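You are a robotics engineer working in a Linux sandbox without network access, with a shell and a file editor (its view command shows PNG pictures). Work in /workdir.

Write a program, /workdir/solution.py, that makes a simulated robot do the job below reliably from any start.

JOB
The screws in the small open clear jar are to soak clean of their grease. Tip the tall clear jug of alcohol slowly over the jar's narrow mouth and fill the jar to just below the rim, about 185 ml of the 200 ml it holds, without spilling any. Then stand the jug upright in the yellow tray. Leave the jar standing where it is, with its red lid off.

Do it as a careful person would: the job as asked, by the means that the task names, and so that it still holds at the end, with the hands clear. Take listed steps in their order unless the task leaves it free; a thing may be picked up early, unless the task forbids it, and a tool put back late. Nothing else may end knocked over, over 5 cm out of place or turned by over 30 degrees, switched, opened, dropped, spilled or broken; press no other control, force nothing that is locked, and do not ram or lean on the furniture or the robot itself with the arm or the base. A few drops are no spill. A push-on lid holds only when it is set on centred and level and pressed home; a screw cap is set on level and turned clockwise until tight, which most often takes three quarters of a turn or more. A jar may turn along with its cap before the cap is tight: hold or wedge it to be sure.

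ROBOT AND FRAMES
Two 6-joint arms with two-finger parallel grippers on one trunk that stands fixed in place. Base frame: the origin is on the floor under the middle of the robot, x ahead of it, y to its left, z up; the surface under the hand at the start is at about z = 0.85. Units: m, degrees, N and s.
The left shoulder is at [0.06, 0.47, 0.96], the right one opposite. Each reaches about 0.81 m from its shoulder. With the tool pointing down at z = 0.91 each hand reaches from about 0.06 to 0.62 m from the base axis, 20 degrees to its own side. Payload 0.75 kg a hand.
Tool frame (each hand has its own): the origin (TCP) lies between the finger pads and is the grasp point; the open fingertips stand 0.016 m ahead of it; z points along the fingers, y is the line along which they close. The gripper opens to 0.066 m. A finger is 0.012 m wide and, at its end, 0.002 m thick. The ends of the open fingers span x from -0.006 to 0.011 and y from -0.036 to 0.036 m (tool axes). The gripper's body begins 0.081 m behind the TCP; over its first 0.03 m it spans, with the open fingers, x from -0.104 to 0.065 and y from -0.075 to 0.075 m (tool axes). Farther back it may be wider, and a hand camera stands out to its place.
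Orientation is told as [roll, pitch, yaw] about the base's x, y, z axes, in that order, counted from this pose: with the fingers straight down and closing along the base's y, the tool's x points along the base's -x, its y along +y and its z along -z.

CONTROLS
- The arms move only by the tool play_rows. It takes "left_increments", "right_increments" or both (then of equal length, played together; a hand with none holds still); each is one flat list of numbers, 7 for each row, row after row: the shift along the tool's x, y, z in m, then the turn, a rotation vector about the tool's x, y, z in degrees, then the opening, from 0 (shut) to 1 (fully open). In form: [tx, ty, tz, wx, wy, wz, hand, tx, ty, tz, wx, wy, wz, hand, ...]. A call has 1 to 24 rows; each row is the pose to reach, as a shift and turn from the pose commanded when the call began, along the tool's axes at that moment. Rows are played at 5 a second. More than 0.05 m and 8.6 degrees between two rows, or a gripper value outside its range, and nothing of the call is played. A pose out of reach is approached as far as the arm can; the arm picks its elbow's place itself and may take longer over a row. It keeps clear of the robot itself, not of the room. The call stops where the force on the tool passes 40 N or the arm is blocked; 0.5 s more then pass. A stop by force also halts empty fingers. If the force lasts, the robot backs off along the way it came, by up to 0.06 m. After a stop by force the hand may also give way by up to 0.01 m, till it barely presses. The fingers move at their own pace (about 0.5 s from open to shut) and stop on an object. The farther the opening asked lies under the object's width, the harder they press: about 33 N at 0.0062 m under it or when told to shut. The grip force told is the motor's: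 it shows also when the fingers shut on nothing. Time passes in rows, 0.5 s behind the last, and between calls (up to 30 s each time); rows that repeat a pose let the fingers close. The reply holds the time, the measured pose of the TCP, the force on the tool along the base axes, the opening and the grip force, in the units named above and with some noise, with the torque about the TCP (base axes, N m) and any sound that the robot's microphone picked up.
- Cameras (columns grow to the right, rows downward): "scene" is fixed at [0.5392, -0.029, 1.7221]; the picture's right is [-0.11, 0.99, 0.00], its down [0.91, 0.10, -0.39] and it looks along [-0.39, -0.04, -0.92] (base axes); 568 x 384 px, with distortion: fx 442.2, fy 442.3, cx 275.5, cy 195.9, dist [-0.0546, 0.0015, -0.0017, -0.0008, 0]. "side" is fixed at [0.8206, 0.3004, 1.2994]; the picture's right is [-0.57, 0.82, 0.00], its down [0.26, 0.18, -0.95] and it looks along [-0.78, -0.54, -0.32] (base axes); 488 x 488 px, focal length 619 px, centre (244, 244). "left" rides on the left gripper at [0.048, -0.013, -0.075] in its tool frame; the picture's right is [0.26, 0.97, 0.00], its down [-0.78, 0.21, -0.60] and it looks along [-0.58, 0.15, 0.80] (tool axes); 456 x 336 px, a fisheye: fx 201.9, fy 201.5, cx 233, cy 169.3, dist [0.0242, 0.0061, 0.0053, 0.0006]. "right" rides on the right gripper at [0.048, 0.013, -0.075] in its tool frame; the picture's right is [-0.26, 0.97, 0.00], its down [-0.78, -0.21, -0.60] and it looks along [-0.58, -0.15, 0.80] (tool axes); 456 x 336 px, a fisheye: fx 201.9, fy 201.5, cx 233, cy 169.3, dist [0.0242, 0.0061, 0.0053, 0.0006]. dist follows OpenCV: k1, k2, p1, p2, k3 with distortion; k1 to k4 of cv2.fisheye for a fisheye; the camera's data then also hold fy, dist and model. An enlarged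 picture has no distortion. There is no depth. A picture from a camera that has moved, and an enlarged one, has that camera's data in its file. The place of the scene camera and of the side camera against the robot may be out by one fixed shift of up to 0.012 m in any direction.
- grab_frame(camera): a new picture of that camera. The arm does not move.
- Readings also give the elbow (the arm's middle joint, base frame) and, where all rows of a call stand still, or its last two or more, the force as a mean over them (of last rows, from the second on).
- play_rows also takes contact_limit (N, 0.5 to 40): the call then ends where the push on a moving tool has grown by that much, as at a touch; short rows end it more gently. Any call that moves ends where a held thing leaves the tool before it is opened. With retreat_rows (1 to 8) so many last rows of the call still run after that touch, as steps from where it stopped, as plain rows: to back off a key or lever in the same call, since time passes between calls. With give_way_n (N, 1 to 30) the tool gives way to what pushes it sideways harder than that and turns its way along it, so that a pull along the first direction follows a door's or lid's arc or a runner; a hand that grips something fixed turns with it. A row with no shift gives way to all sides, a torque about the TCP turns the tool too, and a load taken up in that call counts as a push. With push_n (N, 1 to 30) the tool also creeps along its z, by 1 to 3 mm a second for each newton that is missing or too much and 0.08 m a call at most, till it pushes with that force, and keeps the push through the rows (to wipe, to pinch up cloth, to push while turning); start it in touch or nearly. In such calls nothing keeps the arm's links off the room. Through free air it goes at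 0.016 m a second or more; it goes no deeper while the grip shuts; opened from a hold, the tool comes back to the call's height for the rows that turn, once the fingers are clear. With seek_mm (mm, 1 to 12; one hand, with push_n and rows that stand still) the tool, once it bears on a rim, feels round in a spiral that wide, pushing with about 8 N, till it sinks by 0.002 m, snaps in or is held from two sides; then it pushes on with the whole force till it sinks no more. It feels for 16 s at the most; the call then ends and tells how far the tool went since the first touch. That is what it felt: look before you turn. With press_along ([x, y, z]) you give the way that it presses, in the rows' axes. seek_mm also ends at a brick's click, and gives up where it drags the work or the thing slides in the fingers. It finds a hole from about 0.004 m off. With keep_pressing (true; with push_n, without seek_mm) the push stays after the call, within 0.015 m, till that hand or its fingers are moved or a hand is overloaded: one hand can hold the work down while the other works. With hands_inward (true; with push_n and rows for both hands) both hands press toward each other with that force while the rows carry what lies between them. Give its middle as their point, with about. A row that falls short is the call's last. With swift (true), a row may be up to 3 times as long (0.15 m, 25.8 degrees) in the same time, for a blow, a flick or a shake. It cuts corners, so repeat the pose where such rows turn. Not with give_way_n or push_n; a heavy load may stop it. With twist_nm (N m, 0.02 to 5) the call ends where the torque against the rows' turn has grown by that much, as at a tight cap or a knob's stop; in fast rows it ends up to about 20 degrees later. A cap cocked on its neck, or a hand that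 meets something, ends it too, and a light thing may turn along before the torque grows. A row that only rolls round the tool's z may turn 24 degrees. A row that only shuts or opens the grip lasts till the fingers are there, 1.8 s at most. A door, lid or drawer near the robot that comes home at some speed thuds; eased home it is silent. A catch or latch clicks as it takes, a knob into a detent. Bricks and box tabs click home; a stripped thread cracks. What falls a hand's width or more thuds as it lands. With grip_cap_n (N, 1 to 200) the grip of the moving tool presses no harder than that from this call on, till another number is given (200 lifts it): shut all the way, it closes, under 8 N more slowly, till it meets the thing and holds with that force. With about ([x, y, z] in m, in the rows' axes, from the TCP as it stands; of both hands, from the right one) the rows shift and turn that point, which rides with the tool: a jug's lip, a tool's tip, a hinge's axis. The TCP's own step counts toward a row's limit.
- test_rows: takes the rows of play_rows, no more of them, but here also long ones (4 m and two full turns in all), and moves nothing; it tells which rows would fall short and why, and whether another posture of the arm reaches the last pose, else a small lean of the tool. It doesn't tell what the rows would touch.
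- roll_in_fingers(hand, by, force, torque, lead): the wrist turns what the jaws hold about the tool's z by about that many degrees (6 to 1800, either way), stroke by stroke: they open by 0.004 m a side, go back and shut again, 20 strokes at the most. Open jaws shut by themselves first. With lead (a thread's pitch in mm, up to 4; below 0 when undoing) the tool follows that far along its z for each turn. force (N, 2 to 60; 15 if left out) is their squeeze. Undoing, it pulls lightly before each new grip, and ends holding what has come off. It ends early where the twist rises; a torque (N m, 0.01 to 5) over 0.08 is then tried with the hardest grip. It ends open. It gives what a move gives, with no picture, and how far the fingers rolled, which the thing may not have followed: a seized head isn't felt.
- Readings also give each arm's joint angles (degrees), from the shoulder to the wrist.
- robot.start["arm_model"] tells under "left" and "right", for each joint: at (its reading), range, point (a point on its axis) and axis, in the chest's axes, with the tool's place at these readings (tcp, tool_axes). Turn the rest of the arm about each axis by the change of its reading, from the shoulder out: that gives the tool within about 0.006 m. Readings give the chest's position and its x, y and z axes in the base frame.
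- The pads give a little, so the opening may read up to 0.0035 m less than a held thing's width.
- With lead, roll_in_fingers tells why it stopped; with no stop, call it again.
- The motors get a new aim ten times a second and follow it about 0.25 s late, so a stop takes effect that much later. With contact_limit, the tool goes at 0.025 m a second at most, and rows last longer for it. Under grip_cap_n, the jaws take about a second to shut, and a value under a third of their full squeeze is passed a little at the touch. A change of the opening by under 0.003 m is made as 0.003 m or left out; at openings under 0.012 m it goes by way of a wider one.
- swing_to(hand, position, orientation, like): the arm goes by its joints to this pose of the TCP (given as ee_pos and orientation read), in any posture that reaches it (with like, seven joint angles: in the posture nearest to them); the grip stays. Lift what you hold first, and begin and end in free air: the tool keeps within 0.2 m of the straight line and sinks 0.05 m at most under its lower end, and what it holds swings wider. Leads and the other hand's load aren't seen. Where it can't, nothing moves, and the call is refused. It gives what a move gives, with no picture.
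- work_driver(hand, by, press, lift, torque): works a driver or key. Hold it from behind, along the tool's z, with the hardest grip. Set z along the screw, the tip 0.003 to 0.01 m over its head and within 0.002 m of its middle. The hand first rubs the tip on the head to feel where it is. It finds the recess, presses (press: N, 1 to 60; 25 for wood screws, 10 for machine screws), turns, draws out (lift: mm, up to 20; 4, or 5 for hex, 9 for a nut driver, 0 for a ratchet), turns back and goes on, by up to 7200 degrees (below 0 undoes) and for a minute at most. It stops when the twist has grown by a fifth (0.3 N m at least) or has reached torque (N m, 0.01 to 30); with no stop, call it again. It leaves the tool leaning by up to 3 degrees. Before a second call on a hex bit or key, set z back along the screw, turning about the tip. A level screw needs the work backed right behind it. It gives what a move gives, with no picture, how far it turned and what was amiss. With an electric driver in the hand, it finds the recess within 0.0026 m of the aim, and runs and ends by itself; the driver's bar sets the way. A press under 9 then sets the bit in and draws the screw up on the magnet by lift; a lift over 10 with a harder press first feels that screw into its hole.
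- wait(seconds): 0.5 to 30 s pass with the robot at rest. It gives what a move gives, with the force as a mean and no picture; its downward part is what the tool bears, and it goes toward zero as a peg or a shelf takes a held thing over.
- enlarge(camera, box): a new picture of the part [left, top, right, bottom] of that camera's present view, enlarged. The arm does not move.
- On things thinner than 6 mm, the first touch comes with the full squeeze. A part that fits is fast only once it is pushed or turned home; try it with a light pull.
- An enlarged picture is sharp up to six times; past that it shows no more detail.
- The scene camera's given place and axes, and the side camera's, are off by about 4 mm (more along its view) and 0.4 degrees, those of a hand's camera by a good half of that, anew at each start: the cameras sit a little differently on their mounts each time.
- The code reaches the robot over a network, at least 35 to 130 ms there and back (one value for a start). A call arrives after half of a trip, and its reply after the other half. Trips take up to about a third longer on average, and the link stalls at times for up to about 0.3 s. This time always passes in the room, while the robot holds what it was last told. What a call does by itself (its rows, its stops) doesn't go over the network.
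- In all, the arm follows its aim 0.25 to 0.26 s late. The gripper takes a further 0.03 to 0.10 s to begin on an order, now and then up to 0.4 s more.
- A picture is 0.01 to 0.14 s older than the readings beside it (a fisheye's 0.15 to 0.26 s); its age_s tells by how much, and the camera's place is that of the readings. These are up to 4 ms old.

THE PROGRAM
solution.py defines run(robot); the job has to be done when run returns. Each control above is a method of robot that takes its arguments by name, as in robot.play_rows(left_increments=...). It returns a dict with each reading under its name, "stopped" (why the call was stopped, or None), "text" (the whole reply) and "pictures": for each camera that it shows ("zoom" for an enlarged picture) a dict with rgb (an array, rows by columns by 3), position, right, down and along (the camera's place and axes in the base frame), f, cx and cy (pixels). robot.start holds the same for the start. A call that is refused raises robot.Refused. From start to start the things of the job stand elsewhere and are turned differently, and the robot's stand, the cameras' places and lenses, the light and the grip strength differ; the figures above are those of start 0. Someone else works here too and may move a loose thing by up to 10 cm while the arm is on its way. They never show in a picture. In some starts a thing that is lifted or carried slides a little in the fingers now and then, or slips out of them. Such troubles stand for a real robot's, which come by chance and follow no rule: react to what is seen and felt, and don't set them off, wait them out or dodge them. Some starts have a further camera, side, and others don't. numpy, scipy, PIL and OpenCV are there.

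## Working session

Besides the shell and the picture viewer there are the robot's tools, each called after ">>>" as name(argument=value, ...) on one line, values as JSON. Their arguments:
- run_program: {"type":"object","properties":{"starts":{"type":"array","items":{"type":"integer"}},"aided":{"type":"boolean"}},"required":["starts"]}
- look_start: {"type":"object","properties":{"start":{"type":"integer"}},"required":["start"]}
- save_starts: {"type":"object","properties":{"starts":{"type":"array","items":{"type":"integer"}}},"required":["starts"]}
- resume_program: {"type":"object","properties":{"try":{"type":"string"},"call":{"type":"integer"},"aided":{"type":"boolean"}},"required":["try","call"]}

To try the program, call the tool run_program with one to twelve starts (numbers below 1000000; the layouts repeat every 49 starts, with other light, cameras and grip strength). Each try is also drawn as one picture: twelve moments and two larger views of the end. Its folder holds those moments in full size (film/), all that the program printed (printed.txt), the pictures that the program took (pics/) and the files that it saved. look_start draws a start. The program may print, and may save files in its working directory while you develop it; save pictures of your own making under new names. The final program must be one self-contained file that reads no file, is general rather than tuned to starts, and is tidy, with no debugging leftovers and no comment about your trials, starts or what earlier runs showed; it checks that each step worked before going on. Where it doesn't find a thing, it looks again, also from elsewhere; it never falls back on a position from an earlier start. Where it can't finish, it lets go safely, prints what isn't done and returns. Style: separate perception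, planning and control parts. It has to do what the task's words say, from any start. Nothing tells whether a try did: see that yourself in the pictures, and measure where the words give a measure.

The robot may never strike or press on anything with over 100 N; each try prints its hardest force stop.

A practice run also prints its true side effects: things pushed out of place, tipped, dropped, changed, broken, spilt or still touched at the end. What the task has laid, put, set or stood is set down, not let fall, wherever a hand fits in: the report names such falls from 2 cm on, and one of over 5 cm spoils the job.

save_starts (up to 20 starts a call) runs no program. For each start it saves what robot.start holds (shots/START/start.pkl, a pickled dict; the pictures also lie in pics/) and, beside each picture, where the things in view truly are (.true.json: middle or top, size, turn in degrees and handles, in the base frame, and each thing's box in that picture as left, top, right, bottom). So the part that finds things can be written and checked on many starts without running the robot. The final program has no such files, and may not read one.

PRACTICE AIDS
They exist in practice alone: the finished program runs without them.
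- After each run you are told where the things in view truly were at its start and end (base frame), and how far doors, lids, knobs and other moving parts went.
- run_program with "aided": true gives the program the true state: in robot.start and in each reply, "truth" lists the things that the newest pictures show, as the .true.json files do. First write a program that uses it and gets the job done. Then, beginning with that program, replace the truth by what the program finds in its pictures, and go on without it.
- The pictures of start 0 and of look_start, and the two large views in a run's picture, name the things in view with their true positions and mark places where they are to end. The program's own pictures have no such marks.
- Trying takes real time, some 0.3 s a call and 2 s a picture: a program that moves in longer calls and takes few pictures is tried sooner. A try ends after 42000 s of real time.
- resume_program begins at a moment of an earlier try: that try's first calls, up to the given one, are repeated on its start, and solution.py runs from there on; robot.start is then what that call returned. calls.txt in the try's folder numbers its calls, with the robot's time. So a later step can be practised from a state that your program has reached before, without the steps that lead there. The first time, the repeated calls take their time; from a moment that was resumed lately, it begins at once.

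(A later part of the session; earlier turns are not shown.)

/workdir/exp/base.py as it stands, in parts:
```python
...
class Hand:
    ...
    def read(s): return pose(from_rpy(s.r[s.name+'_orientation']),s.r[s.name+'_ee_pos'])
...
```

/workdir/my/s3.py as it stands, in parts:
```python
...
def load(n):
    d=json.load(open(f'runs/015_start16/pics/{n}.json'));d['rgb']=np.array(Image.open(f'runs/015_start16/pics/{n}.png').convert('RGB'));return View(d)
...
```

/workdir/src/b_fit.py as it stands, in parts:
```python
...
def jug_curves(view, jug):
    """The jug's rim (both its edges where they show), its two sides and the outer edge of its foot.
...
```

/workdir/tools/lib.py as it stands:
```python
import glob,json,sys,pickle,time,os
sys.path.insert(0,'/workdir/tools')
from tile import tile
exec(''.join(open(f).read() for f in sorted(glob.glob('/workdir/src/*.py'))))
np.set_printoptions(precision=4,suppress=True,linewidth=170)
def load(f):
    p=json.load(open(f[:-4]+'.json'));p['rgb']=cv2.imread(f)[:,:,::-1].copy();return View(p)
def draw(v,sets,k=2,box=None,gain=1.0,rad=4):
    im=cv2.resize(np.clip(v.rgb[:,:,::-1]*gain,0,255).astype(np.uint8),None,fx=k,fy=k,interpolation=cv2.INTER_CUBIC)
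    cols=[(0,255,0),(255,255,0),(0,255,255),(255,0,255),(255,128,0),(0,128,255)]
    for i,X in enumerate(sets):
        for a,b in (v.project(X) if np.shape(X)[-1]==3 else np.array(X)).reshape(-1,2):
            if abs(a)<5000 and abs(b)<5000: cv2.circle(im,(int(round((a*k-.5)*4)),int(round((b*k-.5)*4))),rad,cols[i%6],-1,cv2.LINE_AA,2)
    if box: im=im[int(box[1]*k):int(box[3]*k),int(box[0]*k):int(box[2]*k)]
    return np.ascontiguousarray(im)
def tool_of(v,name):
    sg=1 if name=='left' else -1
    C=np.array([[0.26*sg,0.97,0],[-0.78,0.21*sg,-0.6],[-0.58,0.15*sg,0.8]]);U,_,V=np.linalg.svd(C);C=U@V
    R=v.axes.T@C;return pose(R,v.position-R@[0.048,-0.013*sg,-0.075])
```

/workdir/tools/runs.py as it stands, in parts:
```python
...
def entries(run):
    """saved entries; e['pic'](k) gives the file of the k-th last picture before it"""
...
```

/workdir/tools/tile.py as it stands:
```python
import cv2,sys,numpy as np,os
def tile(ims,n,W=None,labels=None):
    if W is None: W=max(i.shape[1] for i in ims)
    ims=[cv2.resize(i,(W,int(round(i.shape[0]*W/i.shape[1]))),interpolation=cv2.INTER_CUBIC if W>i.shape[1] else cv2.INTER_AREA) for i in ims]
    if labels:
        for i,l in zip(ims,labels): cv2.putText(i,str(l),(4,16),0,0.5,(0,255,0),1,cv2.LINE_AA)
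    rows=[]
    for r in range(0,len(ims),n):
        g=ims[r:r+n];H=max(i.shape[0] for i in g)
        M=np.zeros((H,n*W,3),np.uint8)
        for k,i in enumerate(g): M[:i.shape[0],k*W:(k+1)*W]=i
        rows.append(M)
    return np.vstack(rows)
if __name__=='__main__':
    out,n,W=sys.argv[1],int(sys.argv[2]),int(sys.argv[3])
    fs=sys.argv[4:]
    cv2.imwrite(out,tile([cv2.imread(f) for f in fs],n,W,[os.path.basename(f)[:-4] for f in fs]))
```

View /workdir/runs/017_start35/film.png

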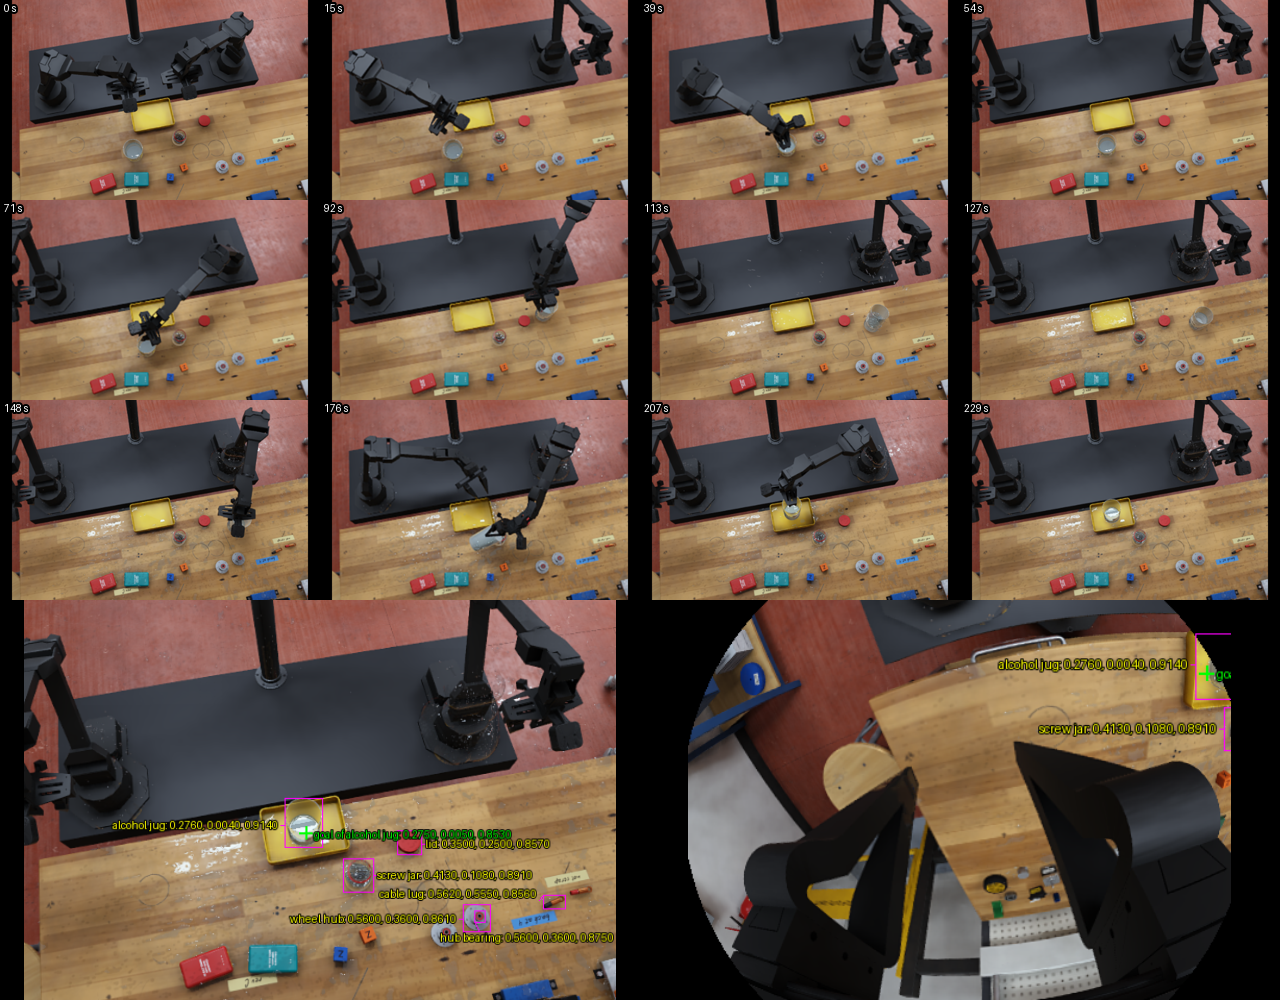

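```bash
cd /workdir; awk '$1>100 && $1<141' runs/017_start35/log.txt | cut -c1-200; cat tools/runs.py; sed -n 5,60p tools/lib.py; ls runs/017_start35/pics | head -5; sed -n 84,90p runs/017_start35/calls.txt | cut -c1-200
```

```text
100.1 #78 follow left n 3 err [-0.4  0.   0.7] 0.3 ease 31 z 1.0316 F 10 (0.00s)
100.1 #78 let_go  (0.02s)
100.1 #78 set_down at [322.5 355.8 965.2] vs plan [ 2.5 -4.2 -4.8] (0.08s)
102.7 #79 follow left n 10 err [-0.4  4.3 -0.3] 0.9 ease 14 z 1.1498 F 9 (0.01s)
102.7 #82 find_tray [266.9   6.9 878.4] share 0.99  (0.32s)
102.7 #84 survey jug [329.  352.8 970. ] jar [407.9 110.4 917. ] tray [266.9   6.9 878.4] (1.07s)
102.7 #84 plan_leg left lean 0 pours True tray True cost 0.5 (0.87s)
107.5 #85 follow left n 10 err [ 0.6 -2.   0.7] 0.8 ease 15 z 0.9988 F 7 (0.01s)
107.5 #86 search_jug [  4.4  -7.5 -60. ] lean 8.5 q 0.52 (0.20s)
107.5 #86 jug_surface 107.5 V 35 score 0.23 (0.01s)
109.6 #87 follow SETBACK the left arm was stopped (stopped in row 7 (left hand): the force on the tool passed its limit at 46 N (the readings are from after the stop); the commanded pose is now the me
109.6 #87 reach_for SETBACK the left arm was stopped (stopped in row 7 (left hand): the force on the tool passed its limit at 46 N (the readings are from after the stop); the commanded pose is now the
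112.6 #88 follow left n 12 err [-1.   0.4  0.8] 1.0 ease 14 z 1.1509 F 9 (0.17s)
112.6 #91 find_tray [266.8   6.9 878.5] share 1.00  (0.31s)
116.7 #96 follow left n 7 err [-0.8 -1.6  0.8] 0.5 ease 9 z 1.2128 F 16 (0.18s)
116.7 #97 search_jug [37.9  5.6 -4.1] lean 5.2 q 0.30 (0.17s)
116.7 #97 search_jug [-3.5  1.  16.1] lean 9.5 q 0.57 (0.17s)
116.7 #97 search_jug [-42.2  -2.7   0.8] lean 2.4 q 0.50 (0.17s)
116.7 #97 search_jug [-19.2 -21.7  31.6] lean 4.1 q 0.36 (0.17s)
116.7 #97 search_jug [22.8  4.3 -3.6] lean 5.6 q 0.43 (0.17s)
116.7 #97 search_jug [-25.5  21.6  29. ] lean 4.9 q 0.39 (0.17s)
120.3 #101 follow left n 7 err [ 0.5  0.5 -0.9] 0.4 ease 9 z 1.1492 F 13 (0.21s)
120.3 #103 survey jug [379.5 349.5 970. ] jar [408.  110.3 917. ] tray [266.8   6.9 878.5] (3.99s)
120.3 #103 plan_leg left lean 10 pours True tray True cost 0.8 (0.97s)
124.2 #104 follow left n 11 err [-1.2  0.9 -0.2] 0.8 ease 15 z 1.0037 F 7 (0.36s)
124.2 #105 search_jug [ -1.4 -35.7   6.2] lean 5.4 q 0.34 (0.23s)
124.2 #105 reach_for SETBACK the jug is not where it stood
127.3 #106 follow left n 11 err [ 0.8 -1.1 -0.1] 0.7 ease 14 z 1.1500 F 10 (0.24s)
127.3 #108 find_tray [265.8   6.1 877. ] share 0.99  (0.31s)
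131.4 #113 follow left n 7 err [ 2.4  0.9 -0.6] 0.8 ease 9 z 1.2114 F 16 (0.10s)
131.4 #114 search_jug [32.1  8.7  0.4] lean 4.2 q 0.27 (0.18s)
131.4 #114 search_jug [-29.4  -5.1  14.9] lean 2.6 q 0.70 (0.18s)
131.4 #114 search_jug [ 22.4  11.  -20.4] lean 7.5 q 0.32 (0.18s)
131.4 #114 search_jug [20.4 -0.1 15.1] lean 2.6 q 0.70 (0.17s)
131.4 #114 search_jug [-11.9 -10.3 -19.1] lean 4.7 q 0.34 (0.17s)
131.4 #114 search_jug [ -3.9 -17.8   2.6] lean 1.4 q 0.39 (0.18s)
134.7 #116 follow left n 7 err [ 0.4 -0.6  0.8] 0.8 ease 9 z 1.1509 F 14 (0.10s)
134.7 #118 survey jug [396.9 383.5 970. ] jar [408.  110.4 917. ] tray [265.8   6.1 877. ] (3.64s)
134.7 #118 plan_leg left lean 0 pours True tray True cost 1.2 (0.90s)
138.4 #119 follow left n 10 err [-3.1  0.4 -1.5] 0.5 ease 15 z 1.0088 F 6 (0.13s)
138.4 #120 search_jug [ 6.9 -3.8  2.9] lean 1.2 q 0.49 (0.22s)
138.4 #120 jug_surface 30.0 V 391 score 0.02 (0.01s)
140.4 #121 follow left n 6 err [-1.3 -0.5  1.5] 0.3 ease 45 z 1.0010 F 13 (0.03s)
140.4 #122 search_jug [ 3.8  2.2 -1.6] lean 0.1 q 0.58 (0.11s)
140.4 #122 jug_surface 82.5 V 144 score 0.66 (0.01s)
140.4 #122 reach_for offset [10.7 -1.7  1.3] up [-0.0072  0.0194  0.9998] (0.58s)
exec(open('/workdir/tools/lib.py').read())
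def entries(run):
    """saved entries; e['pic'](k) gives the file of the k-th last picture before it"""
    S=pickle.load(open(f'/workdir/runs/{run}/save.pkl','rb'))
    calls=[l.split() for l in open(f'/workdir/runs/{run}/calls.txt').read().splitlines()]
    nums=[int(c[0]) for c in calls if c[-1] in('grab_frame','enlarge')]
    files=[f for f in sorted(glob.glob(f'/workdir/runs/{run}/pics/*.png')) if not os.path.basename(f).startswith('000')]
    for e in S: e['files']=[f for n,f in zip(nums,files) if n<=e['n']][::-1]
    return S
np.set_printoptions(precision=4,suppress=True,linewidth=170)
def load(f):
    p=json.load(open(f[:-4]+'.json'));p['rgb']=cv2.imread(f)[:,:,::-1].copy();return View(p)
def draw(v,sets,k=2,box=None,gain=1.0,rad=4):
    im=cv2.resize(np.clip(v.rgb[:,:,::-1]*gain,0,255).astype(np.uint8),None,fx=k,fy=k,interpolation=cv2.INTER_CUBIC)
    cols=[(0,255,0),(255,255,0),(0,255,255),(255,0,255),(255,128,0),(0,128,255)]
    for i,X in enumerate(sets):
        for a,b in (v.project(X) if np.shape(X)[-1]==3 else np.array(X)).reshape(-1,2):
            if abs(a)<5000 and abs(b)<5000: cv2.circle(im,(int(round((a*k-.5)*4)),int(round((b*k-.5)*4))),rad,cols[i%6],-1,cv2.LINE_AA,2)
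    if box: im=im[int(box[1]*k):int(box[3]*k),int(box[0]*k):int(box[2]*k)]
    return np.ascontiguousarray(im)
def tool_of(v,name):
    sg=1 if name=='left' else -1
    C=np.array([[0.26*sg,0.97,0],[-0.78,0.21*sg,-0.6],[-0.58,0.15*sg,0.8]]);U,_,V=np.linalg.svd(C);C=U@V
    R=v.axes.T@C;return pose(R,v.position-R@[0.048,-0.013*sg,-0.075])
000_left.json
000_left.png
000_right.json
000_right.png
000_scene.json
84 104.1 s enlarge
85 107.5 s play_rows
86 107.6 s grab_frame
87 109.6 s play_rows
88 112.6 s play_rows
89 112.7 s grab_frame
90 112.8 s enlarge
```

```bash
cd /workdir; awk '$1>55 && $1<74' runs/017_start36/log.txt | cut -c1-200; cat my/m1.py
```

```text
 58.2 #42 follow left n 13 err [-4.  -5.6 -0.5] 0.7 ease 14 z 1.1265 F 15 (0.01s)
 61.4 #43 follow left n 13 err [-4.3 -0.6  2.3] 0.6 ease 32 z 1.0553 F 19 (0.01s)
 61.4 #44 search_jug [ 2.9 13.   2.6] lean 1.5 q 0.70 (0.18s)
 61.4 #44 jug_surface 61.0 V 242 score 0.37 (0.01s)
 64.0 #45 follow left n 8 err [-0.2 -0.7  1.6] 0.6 ease 24 z 1.0012 F 22 (0.01s)
 64.0 #46 search_jug [ 4.  -2.1 -0.2] lean 0.3 q 0.66 (0.07s)
 64.0 #46 jug_surface 61.0 V 242 score 0.26 (0.01s)
 64.0 #46 reach_for offset [ 7.  10.9  2.5] up [0.0257 0.0118 0.9996] (0.31s)
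 66.6 #47 follow left n 9 err [-1.7 -0.9  0.5] 0.4 ease 24 z 0.9461 F 6 (0.01s)
 66.6 #48 search_jug [ 0.5  1.4 -0.6] lean 0.3 q 0.57 (0.06s)
 69.6 #51 search_held_jug [ -1.6 -11.7 -42.3] q 0.38 (0.13s)
 69.6 #51 track centre [ 4.7 38.7 15.7] axis [-0.25  -0.164 -0.954] depth -22.5 q 0.38 gap 0.0053 tilt 12.5 6 (0.16s)
 69.6 #52 track centre [ 6.8 39.9 23.9] axis [-0.248 -0.179 -0.952] depth -31.6 q 0.39 gap 0.0053 tilt 13.3 5 (0.04s)
 73.8 #53 follow left n 16 err [-1.1  0.2 -5.3] 1.1 ease 12 z 1.0188 F 30 (0.11s)
 73.8 #54 track centre [ 9.  39.5 30.8] axis [-0.229 -0.138 -0.964] depth -37.2 q 0.37 gap 0.0051 tilt 11.1 3 (0.03s)
exec(open('tools/runs.py').read())
# usage: m1.py run:call ...   side zoom / hand / above of a measure
def measure_data(E,n):
    i=[k for k,e in enumerate(E) if e['kind']=='measure' and e['n']==n][0]
    j=max(k for k in range(i) if E[k]['kind']=='track')
    m=E[i];fits=[e for e in E[j:i] if e['kind']=='fit_jug'];side=[e for e in E[j:i] if e['kind']=='side'][0]
    return dict(m=m,track=E[j],hand=E[j]['files'][0],side=side['files'][0],sfit=fits[0],above=fits[1]['files'][0] if len(fits)>1 else None,afit=fits[1] if len(fits)>1 else None)
if __name__=='__main__':
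  ims=[];labs=[]
  for a in sys.argv[1:]:
    run,n=a.split(':');E=entries(run.replace('_','_start'));d=measure_data(E,int(n))
    v=load(d['side']);g=170/np.percentile(v.rgb,80)
    ims.append(draw(v,[jug_curves(v,d['sfit']['fit'])[0],ring_curve(d['m']['ring'])[0][::3]],1,gain=g,rad=5)[::-1,::-1].copy());labs.append(a+' q%.2f'%d['sfit']['q'])
    v=load(d['hand']);g=170/np.percentile(v.rgb,80)
    ims.append(draw(v,[jug_curves(v,d['m']['jug'])[0][::2],ring_curve(d['m']['myring'])[0][::4]],2,box=(78,20,378,320),gain=g));labs.append('')
    if d['above']:
        v=load(d['above']);g=170/np.percentile(v.rgb,80)
        ims.append(draw(v,[jug_curves(v,d['afit']['fit'])[0]],1,gain=g));labs.append('q%.2f'%d['afit']['q'])
    else: ims.append(np.zeros((9,9,3),np.uint8));labs.append('')
  cv2.imwrite('my/a.png',tile(ims,3,420,labs))
```

```bash
cd /workdir; cat > my/v1.py <<'P'
exec(open('tools/runs.py').read())
# usage: v1.py run:call ...  hand pictures with guess (cyan) and fit (green)
ims=[];labs=[]
for a in sys.argv[1:]:
    run,n=a.split(':');E=entries(run.replace('_','_start'))
    e=[e for e in E if e['n']==int(n) and e['kind'] in('fit_jug','track')][-1]
    v=load(e['files'][0]);g=170/np.percentile(v.rgb,85)
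    fit=e['fit'] if 'fit' in e else e['jug']
    sets=[jug_curves(v,fit)[0]]+([jug_curves(v,e['guess'])[0][::2]] if 'guess' in e else [])
    ims.append(draw(v,sets,2,gain=g));labs.append(a+' q%.2f'%e.get('q',0))
cv2.imwrite('my/a.png',tile(ims,2,760,labs))
P
python my/v1.py 017_35:86 017_35:120 017_36:48 017_36:51
```

```text
(no output)
```

View /workdir/my/a.png

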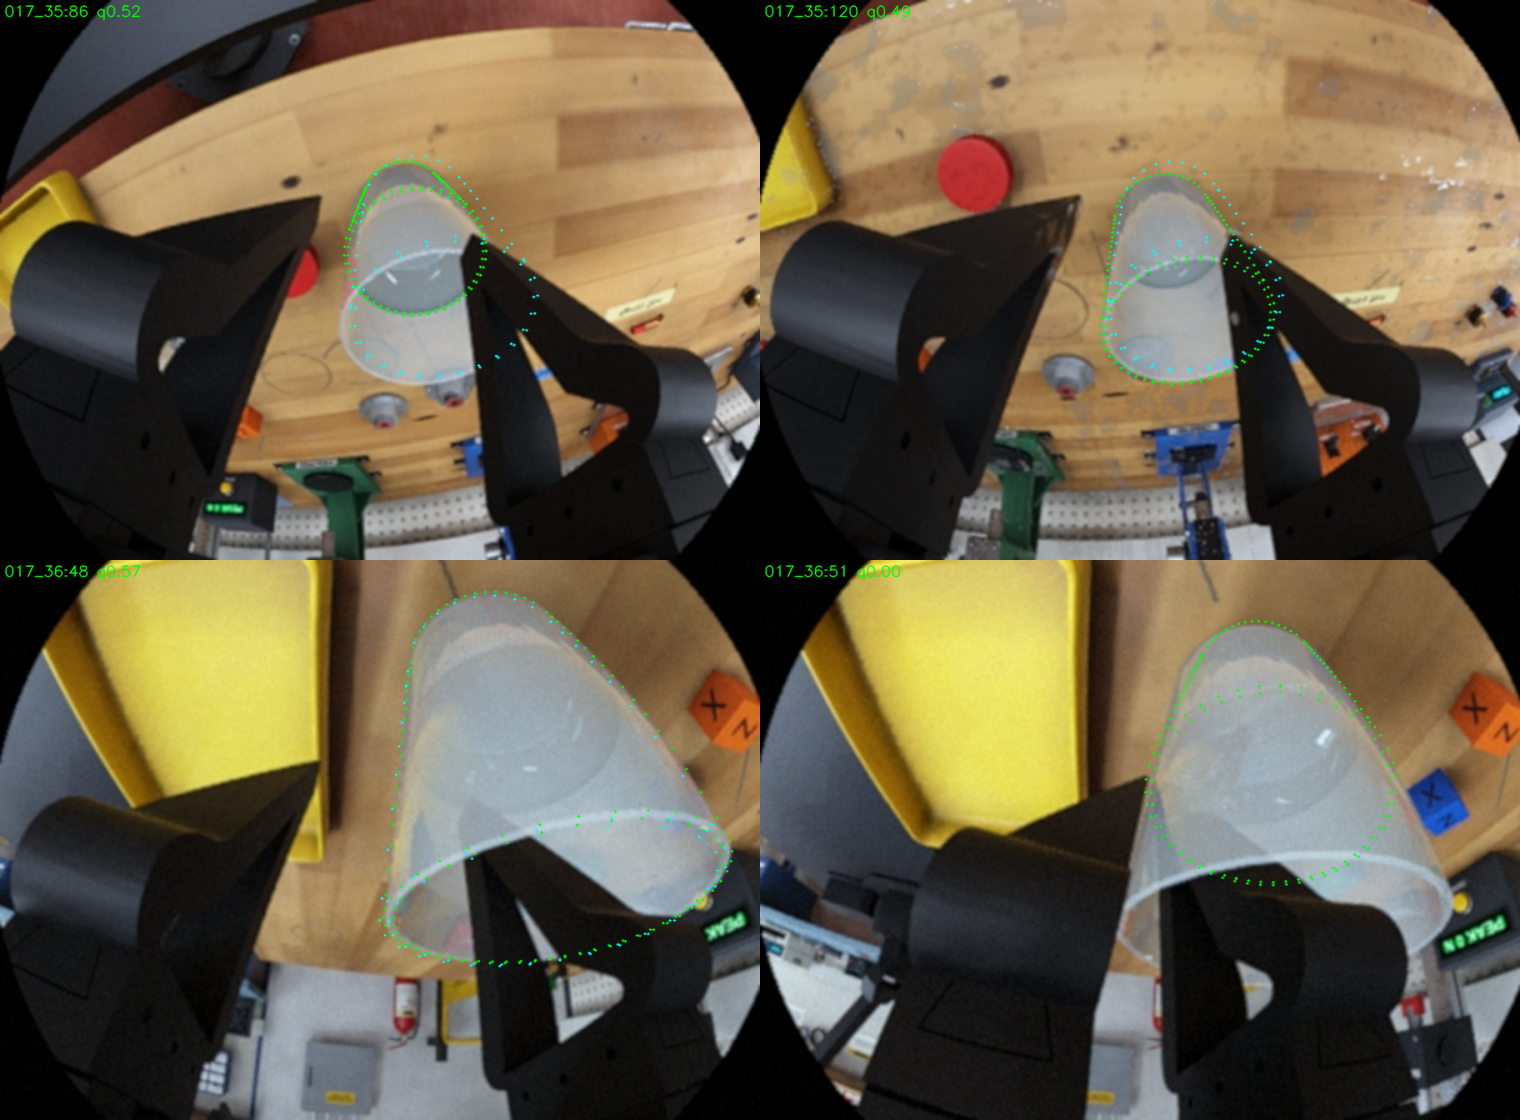

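```bash
cd /workdir; for s in 17 22; do echo == $s; grep -v -E " follow |search_jug|let_go|find_tray" runs/017_start$s/log.txt | grep -v -E "track.*XXXX" | awk '!/ track /||(prev!=$(NF-8)){print} / track /{prev=$(NF-8)}' | cut -c1-200 | grep -E "survey|plan_leg|SETBACK|measure|search_held|take_places|portion|jar_content|set_down"; done
```

```text
== 17
  8.2 #7 survey jug [477.    3.1 970. ] jar [444.2 122.3 917. ] tray [323.2  53.9 873.2] (0.87s)
  8.2 #7 plan_leg left lean 30 pours False tray False cost 2.7 (0.80s)
 26.8 #19 search_held_jug [ 0.3 -3.2 -2.9] q 0.53 (0.10s)
 42.9 #33 survey jug [426.3 -12.1 970. ] jar [444.2 122.3 917. ] tray [320.1  54.  873.1] (1.03s)
 42.9 #33 plan_leg left lean 30 pours False tray False cost 2.7 (0.92s)
 62.9 #47 search_held_jug [-1.  -3.1 -4.2] q 0.54 (0.11s)
 80.1 #61 survey jug [304.1  84.7 970. ] jar [444.2 122.3 917. ] tray [319.   54.1 872.6] (1.12s)
 80.1 #61 plan_leg left lean 0 pours True tray True cost 0.4 (0.94s)
101.6 #75 survey jug [303.   85.3 970. ] jar [444.2 122.3 917. ] tray [319.2  54.2 872. ] (1.06s)
101.6 #75 plan_leg left lean 10 pours True tray True cost 1.0 (0.99s)
119.7 #88 search_held_jug [ 0.4 -0.8 -0.3] q 0.60 (0.12s)
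122.8 #90 search_held_jug [  4.5  -2.1 -19.4] q 0.62 (0.13s)
130.3 #97 take_places SETBACK the jug has slid too far in the fingers
152.0 #114 set_down at [335.3 222.3 966.4] vs plan [ 0.3 -2.7 -3.6] (0.08s)
155.7 #120 survey jug [333.4 216.8 970. ] jar [444.2 122.3 917. ] tray [318.9  54.  873.5] (1.06s)
155.7 #120 plan_leg left lean 10 pours True tray True cost 1.0 (0.92s)
171.4 #131 search_held_jug [-0.1 -3.6 -0.1] q 0.56 (0.12s)
173.9 #133 search_held_jug [  3.5   1.6 -20.1] q 0.56 (0.11s)
191.5 #150 set_down at [318.8 234.6 969.4] vs plan [-1.2 -5.4 -0.6] (0.09s)
195.4 #156 survey jug [322.3 235.3 970. ] jar [444.2 122.3 917. ] tray [318.9  54.1 873.5] (1.11s)
195.4 #156 plan_leg left lean 10 pours True tray True cost 1.0 (0.96s)
211.0 #167 search_held_jug [ 1.2 -6.8  1.4] q 0.56 (0.13s)
235.8 #183 take_places yaw -150.0 skew -35 brim 58.1 seen [10.3  1.  23.9] [ 0.0377 -0.0644  0.9972] eye 68 0.23 (0.57s)
240.0 #188 measure 0 exp [  3.9  -3.4  51.1  47.3] obs [  3.7  -2.7  52.7  48.2] q0.67 -> [  3.6  -2.9  52.7  48.0] gap 22.3 hand - above 28.9 42.3 q0.00 true 48 (0.55s)
240.0 #191 measure 0 exp [  3.7  -2.7  52.8  48.0] obs [  3.9  -2.2  52.6  48.3] q0.67 -> [  3.8  -2.4  52.6  48.3] gap 22.4 hand - above 29.5 41.9 q0.00 true 48 (0.51s)
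279.2 #210 take_places yaw 80.0 skew 0 brim 58.1 seen [  6.1 -16.2 -22.9] [ 0.0733 -0.0145  0.9972] eye 113 0.37 (0.58s)
282.0 #215 measure 1 exp [  3.6   0.8  46.1  47.6] obs [ -1.7   5.2  57.1  50.2] q0.61 -> [  1.6  -3.3  53.9  50.3] gap 26.8 hand -4.0 above -3.7 50.8 q0.47 true 50 (0.62s)
285.6 #219 measure 1 exp [  1.2   2.3  30.3  50.2] obs [ -1.6   8.1  35.0  50.0] q0.60 -> [  1.0   1.0  32.4  50.4] gap 10.0 hand -0.5 above 0.5 50.6 q0.47 true 50 (0.37s)
287.8 #223 measure 1 exp [  0.9   1.1  25.4  51.4] obs [ -1.5   7.1  29.4  51.0] q0.60 -> [  1.4  -0.1  26.6  51.7] gap 6.0 hand -2.0 above -0.5 52.3 q0.48 true 51 (0.35s)
287.8 #223 plan_portion V 236 brim 58.1 start 51.7 peak 74.6 rows 24 amount 115 (0.00s)
294.0 #228 jar_content expected 114 seen 128 level -20.5 clear 0.39 (0.08s)
294.0 #231 measure 1 exp [  1.0  -0.2  22.4  63.9] obs [  1.6  -4.1  27.2  64.5] q0.63 -> [  1.2  -3.0  27.6  64.6] gap 15.1 hand -6.5 above -2.9 65.3 q0.53 true 64 (0.47s)
294.0 #231 plan_portion V 114 brim 69.8 start 64.6 peak 81.4 rows 18 amount 56 (0.00s)
300.1 #236 jar_content expected 184 seen 180 level 3.0 clear 0.44 (0.07s)
333.7 #256 set_down at [318.   53.8 969.2] vs plan [-0.9 -0.3  2.7] (0.47s)
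338.8 #262 survey jug [328.8  58.3 970. ] jar [444.2 122.3 917. ] tray [318.9  54.2 872.3] (1.45s)
== 22
  6.0 #7 survey jug [ 481.4 -263.4  970. ] jar [477.4  93.9 917. ] tray [416.3 -95.7 873.9] (0.86s)
  6.0 #7 plan_leg right lean 20 pours False tray False cost 4.4 (0.70s)
 20.8 #18 search_held_jug [1.9 7.8 2.1] q 0.57 (0.11s)
 43.3 #35 set_down at [351.2  31.1 972.2] vs plan [1.2 1.1 2.2] (0.09s)
 49.8 #42 survey jug [353.7  34.6 970. ] jar [477.4  93.9 917. ] tray [416.3 -95.7 874. ] (1.02s)
 49.8 #42 plan_leg left lean 0 pours True tray False cost 2.7 (0.76s)
 66.4 #52 search_held_jug [-4.5 -3.7  4.3] q 0.58 (0.13s)
 68.3 #54 search_held_jug [  0.   -1.4 -13.7] q 0.57 (0.11s)
 75.4 #61 search_held_jug [ -7.9  -2.4 -23.9] q 0.55 (0.13s)
 75.4 #61 take_places SETBACK the jug has slid too far in the fingers
 93.8 #77 set_down at [366.   44.5 969.3] vs plan [ 1.  -0.5 -0.7] (0.08s)
 98.9 #83 survey jug [367.2  44.7 970. ] jar [477.4  93.9 917. ] tray [416.3 -95.8 873.7] (1.08s)
 98.9 #83 plan_leg left lean 0 pours True tray False cost 2.7 (0.80s)
118.1 #97 search_held_jug [-1.5 -3.2 -0.6] q 0.58 (0.11s)
139.0 #113 take_places yaw 90.0 skew 0 brim 50.6 seen [-9.3 18.  10.3] [-0.0288 -0.1249  0.9918] eye 101 0.32 (0.46s)
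141.4 #118 measure 1 exp [  3.4  -1.5  49.6  40.1] obs [ 11.3   5.4  46.7  38.4] q0.64 -> [ 12.6  -3.3  43.5  38.8] gap 0.4 hand -7.0 above -0.7 38.9 q0.32 true 39 (0.57s)
144.7 #122 measure 1 exp [ -0.2  -0.5  34.0  42.6] obs [ -2.0   3.8  36.2  42.5] q0.69 -> [ -1.4   0.6  35.0  42.6] gap 8.0 hand -1.0 above 3.5 42.4 q0.33 true 43 (0.40s)
146.8 #126 measure 1 exp [  1.5  -1.1  28.1  43.7] obs [  0.4   0.1  27.8  43.8] q0.75 -> [  0.5  -0.1  27.7  43.7] gap 2.3 hand -1.0 above 2.8 43.6 q0.34 true 44 (0.37s)
146.8 #126 plan_portion V 305 brim 50.6 start 43.7 peak 66.9 rows 24 amount 115 (0.00s)
152.9 #131 jar_content expected 103 seen 95 level -31.5 clear 0.47 (0.07s)
152.9 #134 measure 1 exp [  1.0   0.4  26.2  55.9] obs [  3.3  12.0  24.8  55.0] q0.69 -> [  4.5   4.2  22.0  55.4] gap 2.9 hand 2.0 above 5.9 55.2 q0.51 true 56 (0.38s)
152.9 #134 plan_portion V 209 brim 60.6 start 55.4 peak 74.7 rows 21 amount 89 (0.00s)
159.3 #139 jar_content expected 184 seen 182 level 4.5 clear 0.49 (0.08s)
191.6 #158 set_down at [350.7  29.  968.2] vs plan [ 0.7 -1.  -1.8] (0.48s)
196.6 #164 survey jug [348.5  27.8 970. ] jar [477.5  94.1 917. ] tray [416.2 -95.7 874.3] (1.35s)
196.6 #164 plan_leg right lean 10 pours False tray True cost 0.3 (0.47s)
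214.5 #174 search_held_jug [-7.   1.8  5.1] q 0.58 (0.15s)
237.8 #193 set_down at [416.3 -96.8 974.1] vs plan [ 1.1 -0.7  6.8] (0.22s)
242.6 #199 survey jug [418.4 -99.9 970. ] jar [477.5  94.1 917. ] tray [416.4 -95.2 873.5] (1.39s)
```

```bash
cd /workdir; for s in 33 34 28 24 26 29 3 6; do echo == $s; cat runs/017_start$s/log.txt | cut -c1-200 | grep -E "plan_leg|SETBACK|measure|take_places|portion|jar_content|end real" | sed 's/([0-9.]*s)//'; done
```

```text
== 33
  3.3 #7 plan_leg right lean 10 pours True tray True cost 0.7 
 35.5 #34 take_places yaw -50.0 skew -35 brim 54.3 seen [  0.7   7.7 -15.3] [-0.0719 -0.0026  0.9974] eye 115 0.28 
 38.0 #39 measure 1 exp [  3.0   1.9  51.2  44.3] obs [ -2.5   9.1  59.9  44.2] q0.69 -> [ -0.5   5.1  58.1  44.2] gap 25.4 hand 6.0 above 4.6 44.2 q0.54 true 44 
 41.1 #43 measure 1 exp [  2.9   2.6  37.0  46.2] obs [  2.5   6.1  40.0  45.8] q0.71 -> [  4.2   2.7  38.5  46.0] gap 9.4 hand 3.5 above 2.2 46.0 q0.54 true 46 
 43.1 #47 measure 1 exp [  0.1   0.0  25.7  47.9] obs [  0.5   3.6  28.6  47.5] q0.71 -> [  2.7  -0.6  26.7  47.8] gap 2.8 hand 1.0 above -1.7 47.9 q0.55 true 48 
 43.1 #47 plan_portion V 273 brim 54.3 start 47.8 peak 70.7 rows 24 amount 115 
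 49.0 #52 jar_content expected 112 seen 103 level -29.0 clear 0.34 
 49.0 #55 measure 1 exp [  0.8   1.0  20.0  59.4] obs [  0.9   5.4  21.2  58.5] q0.69 -> [  2.7   1.8  19.6  58.7] gap 3.7 hand 2.5 above 1.6 58.0 q0.56 true 58 
 49.0 #55 plan_portion V 170 brim 64.2 start 58.7 peak 78.0 rows 21 amount 81 
 55.0 #60 jar_content expected 185 seen 182 level 4.5 clear 0.35 
 91.3 #88 end real 5183
== 34
  8.8 #7 plan_leg right lean 20 pours False tray False cost 3.1 
 48.4 #38 plan_leg left lean 20 pours False tray False cost 2.2 
 97.5 #77 plan_leg left lean 0 pours True tray True cost 0.4 
139.4 #106 take_places yaw -160.0 skew -35 brim 54.2 seen [ -1.6 -29.3   2.6] [0.0287 0.042  0.9987] eye 87 0.22 
142.6 #111 measure 1 exp [  4.0  -1.7  51.4  44.4] obs [ -3.7 -17.4  45.9  48.8] q0.62 -> [ -2.1  -8.9  49.1  47.3] gap 22.6 hand - above -8.6 47.0 q0.50 true 47 
145.8 #115 measure 1 exp [  3.8   0.9  33.9  46.3] obs [  2.8  -6.7  30.3  48.0] q0.66 -> [  4.3   0.8  33.2  46.4] gap 5.6 hand - above 1.3 45.7 q0.50 true 46 
147.6 #119 measure 1 exp [  2.1  -0.2  26.4  47.9] obs [  1.7  -4.3  23.9  49.2] q0.66 -> [  2.5  -0.1  25.5  47.9] gap 2.0 hand - above 0.2 47.5 q0.50 true 48 
147.6 #119 plan_portion V 275 brim 54.2 start 47.9 peak 70.7 rows 24 amount 115 
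153.7 #124 jar_content expected 113 seen 132 level -19.0 clear 0.48 
153.7 #127 measure 1 exp [  2.7  -1.2  20.7  59.7] obs [ -3.4  -9.8  19.9  62.0] q0.65 -> [ -1.8  -1.4  23.1  60.5] gap 10.0 hand 0.0 above -1.3 60.5 q0.55 true 61 
153.7 #127 plan_portion V 156 brim 65.6 start 60.5 peak 76.2 rows 17 amount 52 
159.2 #132 jar_content expected 184 seen 181 level 4.0 clear 0.57 
204.8 #162 end real 5949
== 28
  9.0 #7 plan_leg right lean 20 pours False tray False cost 4.3 
 50.9 #41 plan_leg left lean 30 pours False tray False cost 2.6 
101.3 #82 plan_leg left lean 0 pours True tray True cost 0.3 
132.8 #107 take_places yaw 100.0 skew 0 brim 52.9 seen [  7.6 -10.7   3.2] [-0.0119  0.002   0.9999] eye 101 0.29 
135.3 #112 measure 1 exp [  2.7  -2.4  50.2  42.6] obs [ -8.5   7.7  41.0  43.0] q0.57 -> [ -7.0   2.9  39.3  43.3] gap 15.6 hand 14.5 above 2.8 43.6 q0.48 true 43 
137.7 #116 measure 1 exp [  1.4   0.3  35.1  44.6] obs [ -1.9   6.9  35.3  44.6] q0.58 -> [ -0.1   1.2  33.3  44.8] gap 7.5 hand 13.0 above 1.2 45.1 q0.47 true 45 
139.7 #120 measure 1 exp [  1.7   0.3  26.8  46.6] obs [ -1.1   7.6  29.1  46.3] q0.55 -> [  0.8   1.5  26.9  46.6] gap 3.4 hand 12.5 above 1.5 46.8 q0.45 true 46 
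139.7 #120 plan_portion V 286 brim 52.9 start 46.6 peak 69.4 rows 24 amount 115 
145.8 #125 jar_content expected 111 seen 120 level -23.0 clear 0.19 
145.8 #128 measure 1 exp [  1.0   0.3  18.5  59.0] obs [ -5.5  11.0  21.4  59.4] q0.58 -> [ -3.1   3.4  18.7  59.3] gap 6.0 hand 15.5 above 4.1 59.5 q0.53 true 59 
145.8 #128 plan_portion V 168 brim 64.5 start 59.3 peak 76.3 rows 18 amount 64 
151.4 #133 jar_content expected 184 seen 193 level 11.0 clear 0.37 
191.7 #161 end real 5582
== 24
  8.6 #7 plan_leg right lean 20 pours True tray True cost 3.9 
 41.0 #34 take_places yaw -80.0 skew -50 brim 48.8 seen [1.  9.4 1. ] [-0.0144 -0.0132  0.9998] eye -112 0.33 
 43.7 #39 measure 1 exp [  0.5   1.4  56.3  38.4] obs [ -0.4   2.5  60.8  38.3] q0.51 -> [  0.4   4.3  60.2  38.3] gap 20.0 hand 3.5 above 6.0 38.5 q0.31 true 38 
 46.7 #43 measure 1 exp [ -2.6   0.1  32.9  43.0] obs [ -0.4  -1.9  33.6  43.2] q0.57 -> [  0.5   1.1  32.6  43.1] gap 5.3 hand 1.0 above 3.6 43.1 q0.35 true 43 
 49.1 #47 measure 1 exp [ -1.6  -0.8  32.3  43.2] obs [ -3.3  -2.8  33.3  43.1] q0.57 -> [ -2.4  -0.6  32.5  43.1] gap 7.4 hand -0.5 above 0.3 43.0 q0.34 true 43 
 49.1 #47 plan_portion V 319 brim 48.8 start 43.1 peak 65.6 rows 24 amount 115 
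 55.2 #52 jar_content expected 104 seen 80 level -36.5 clear 0.25 
 55.2 #55 measure 1 exp [  1.7   0.4  23.3  53.9] obs [  4.1  -0.7  23.7  53.2] q0.53 -> [  5.5   3.0  22.4  53.5] gap 1.4 hand 2.5 above 4.4 53.2 q0.45 true 53 
 55.2 #55 plan_portion V 221 brim 59.4 start 53.5 peak 75.0 rows 23 amount 104 
 62.0 #60 jar_content expected 184 seen 191 level 10.0 clear 0.30 
 98.1 #87 end real 5357
== 26
  4.1 #7 plan_leg right lean 0 pours True tray True cost 0.4 
 34.2 #30 take_places yaw -100.0 skew 0 brim 48.0 seen [-5.8 -1.  -0.1] [-0.0076  0.0118  0.9999] eye -101 0.28 
 36.5 #35 measure 1 exp [ -1.1   1.0  50.8  37.9] obs [  0.4 -14.3  54.1  38.6] q0.59 -> [  2.2   2.0  48.1  38.7] gap 11.1 hand 2.5 above 2.9 38.8 q0.46 true 38 
 38.7 #39 measure 1 exp [ -1.0  -0.2  39.7  39.8] obs [ -4.8  -6.7  45.3  39.3] q0.65 -> [ -3.6  -0.3  43.0  39.5] gap 12.9 hand -1.0 above 0.2 39.4 q0.45 true 39 
 40.9 #43 measure 1 exp [  0.7   0.3  30.2  41.4] obs [ -1.3  -3.8  32.1  41.3] q0.65 -> [ -0.6  -0.2  30.7  40.9] gap 3.3 hand 0.0 above -0.3 40.2 q0.47 true 41 
 40.9 #43 plan_portion V 325 brim 48.0 start 40.9 peak 64.2 rows 24 amount 115 
 46.9 #48 jar_content expected 95 seen 100 level -30.0 clear 0.39 
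 46.9 #51 measure 1 exp [  1.0   0.8  28.0  53.1] obs [  1.3 -11.5  31.1  53.5] q0.56 -> [  3.0   0.8  26.6  53.5] gap 6.3 hand -0.5 above 2.0 53.8 q0.49 true 54 
 46.9 #51 plan_portion V 227 brim 58.9 start 53.5 peak 72.5 rows 20 amount 84 
 52.8 #56 jar_content expected 184 seen 184 level 6.0 clear 0.36 
 92.3 #87 end real 5514
== 29
  5.8 #7 plan_leg right lean 20 pours True tray True cost 3.3 
 34.3 #30 take_places yaw -80.0 skew -35 brim 48.1 seen [ 3.4 -0.8 14.5] [-0.0367  0.0094  0.9993] eye -114 0.32 
 36.9 #35 measure 1 exp [  1.8   0.1  56.9  37.4] obs [ -1.4  -5.6  55.8  37.0] q0.53 -> [  1.1   0.0  54.0  37.7] gap 14.8 hand -0.5 above 0.5 38.0 q0.47 true 37 
 39.5 #39 measure 1 exp [ -0.3   0.2  36.5  39.8] obs [ -2.2  -5.5  38.1  39.1] q0.57 -> [ -0.0  -0.5  36.5  39.4] gap 5.7 hand 0.5 above -0.8 39.1 q0.49 true 39 
 41.9 #43 measure 1 exp [  0.0   0.4  29.9  41.2] obs [ -2.1  -5.2  31.8  40.8] q0.57 -> [  0.4   0.3  30.1  41.3] gap 2.5 hand 0.0 above 0.7 41.7 q0.51 true 41 
 41.9 #43 plan_portion V 325 brim 48.1 start 41.3 peak 64.4 rows 24 amount 115 
 48.0 #48 jar_content expected 97 seen 83 level -35.5 clear 0.33 
 48.0 #51 measure 1 exp [ -0.4  -0.8  26.0  52.8] obs [ -1.9  -6.2  26.0  51.9] q0.55 -> [  0.2  -1.3  24.5  52.6] gap 5.5 hand -1.5 above -1.1 52.6 q0.53 true 52 
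 48.0 #51 plan_portion V 232 brim 58.5 start 52.6 peak 73.7 rows 22 amount 101 
 54.5 #56 jar_content expected 184 seen 186 level 7.0 clear 0.26 
 91.3 #84 end real 5507
== 3
  8.3 #7 plan_leg right lean 20 pours False tray False cost 3.9 
 53.4 #41 plan_leg left lean 0 pours True tray False cost 2.2 
 89.1 #64 take_places yaw 90.0 skew 0 brim 52.9 seen [ 5.5 -1.8  2.3] [-0.0168  0.0764  0.9969] eye 98 0.32 
 92.0 #69 measure 1 exp [  1.3   1.4  51.8  42.8] obs [ -0.4   7.4  58.5  42.6] q0.73 -> [  0.3   1.0  56.3  42.6] gap 21.9 hand -3.5 above 5.3 45.0 q0.42 true 43 
 95.2 #73 measure 1 exp [  2.1  -0.5  36.2  44.9] obs [  1.6   1.0  39.6  44.9] q0.74 -> [  2.4  -3.6  38.0  45.5] gap 9.9 hand -5.5 above -4.4 46.3 q0.47 true 45 
 97.5 #77 measure 1 exp [  0.6   0.2  26.7  46.1] obs [  0.7   6.0  27.2  45.9] q0.71 -> [  1.5  -1.2  24.7  46.3] gap 1.1 hand -3.0 above -1.6 46.8 q0.48 true 46 
 97.5 #77 plan_portion V 286 brim 52.9 start 46.3 peak 69.3 rows 24 amount 115 
103.9 #82 jar_content expected 110 seen 110 level -26.5 clear 0.26 
103.9 #85 measure 1 exp [  2.2   0.4  23.8  58.5] obs [  1.4   5.6  29.2  57.6] q0.77 -> [  2.1  -0.0  27.2  58.8] gap 10.8 hand -3.0 above 0.4 59.6 q0.57 true 58 
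103.9 #85 plan_portion V 174 brim 63.9 start 58.8 peak 76.8 rows 19 amount 74 
110.2 #90 jar_content expected 184 seen 182 level 4.5 clear 0.41 
149.1 #115 plan_leg right lean 20 pours False tray True cost 0.4 
194.3 #150 end real 6802
== 6
  3.4 #7 plan_leg right lean 0 pours True tray True cost 0.4 
 35.6 #34 take_places yaw -100.0 skew 0 brim 51.2 seen [17.2 -2.2 -7.7] [ 0.0233 -0.0029  0.9997] eye -97 0.28 
 37.7 #39 measure 1 exp [ -0.1   1.9  53.9  41.1] obs [  2.2 -11.2  48.8  40.8] q0.65 -> [  3.6   2.0  44.5  41.4] gap 10.1 hand -0.5 above 3.6 41.7 q0.53 true 41 
 40.2 #43 measure 1 exp [  0.8   0.8  34.4  43.0] obs [ -2.2  -9.6  38.4  42.4] q0.69 -> [ -0.7  -0.4  35.4  43.1] gap 8.2 hand -4.0 above 0.9 43.5 q0.54 true 43 
 42.3 #47 measure 1 exp [  0.9   0.2  29.0  44.4] obs [ -1.5  -7.9  31.6  43.6] q0.71 -> [ -0.3  -1.0  29.3  44.4] gap 4.4 hand -4.5 above 0.2 44.8 q0.54 true 44 
 42.3 #47 plan_portion V 301 brim 51.2 start 44.4 peak 67.5 rows 24 amount 115 
 48.3 #52 jar_content expected 105 seen 100 level -30.0 clear 0.36 
 48.3 #55 measure 1 exp [  1.4  -1.1  27.6  56.1] obs [ -2.2  -8.6  27.5  55.5] q0.61 -> [ -1.4  -4.4  26.0  56.2] gap 9.9 hand -8.5 above -4.1 56.6 q0.50 true 56 
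 48.3 #55 plan_portion V 198 brim 61.6 start 56.2 peak 75.4 rows 20 amount 84 
 54.3 #60 jar_content expected 184 seen 186 level 7.0 clear 0.34 
 91.7 #89 end real 5428
```

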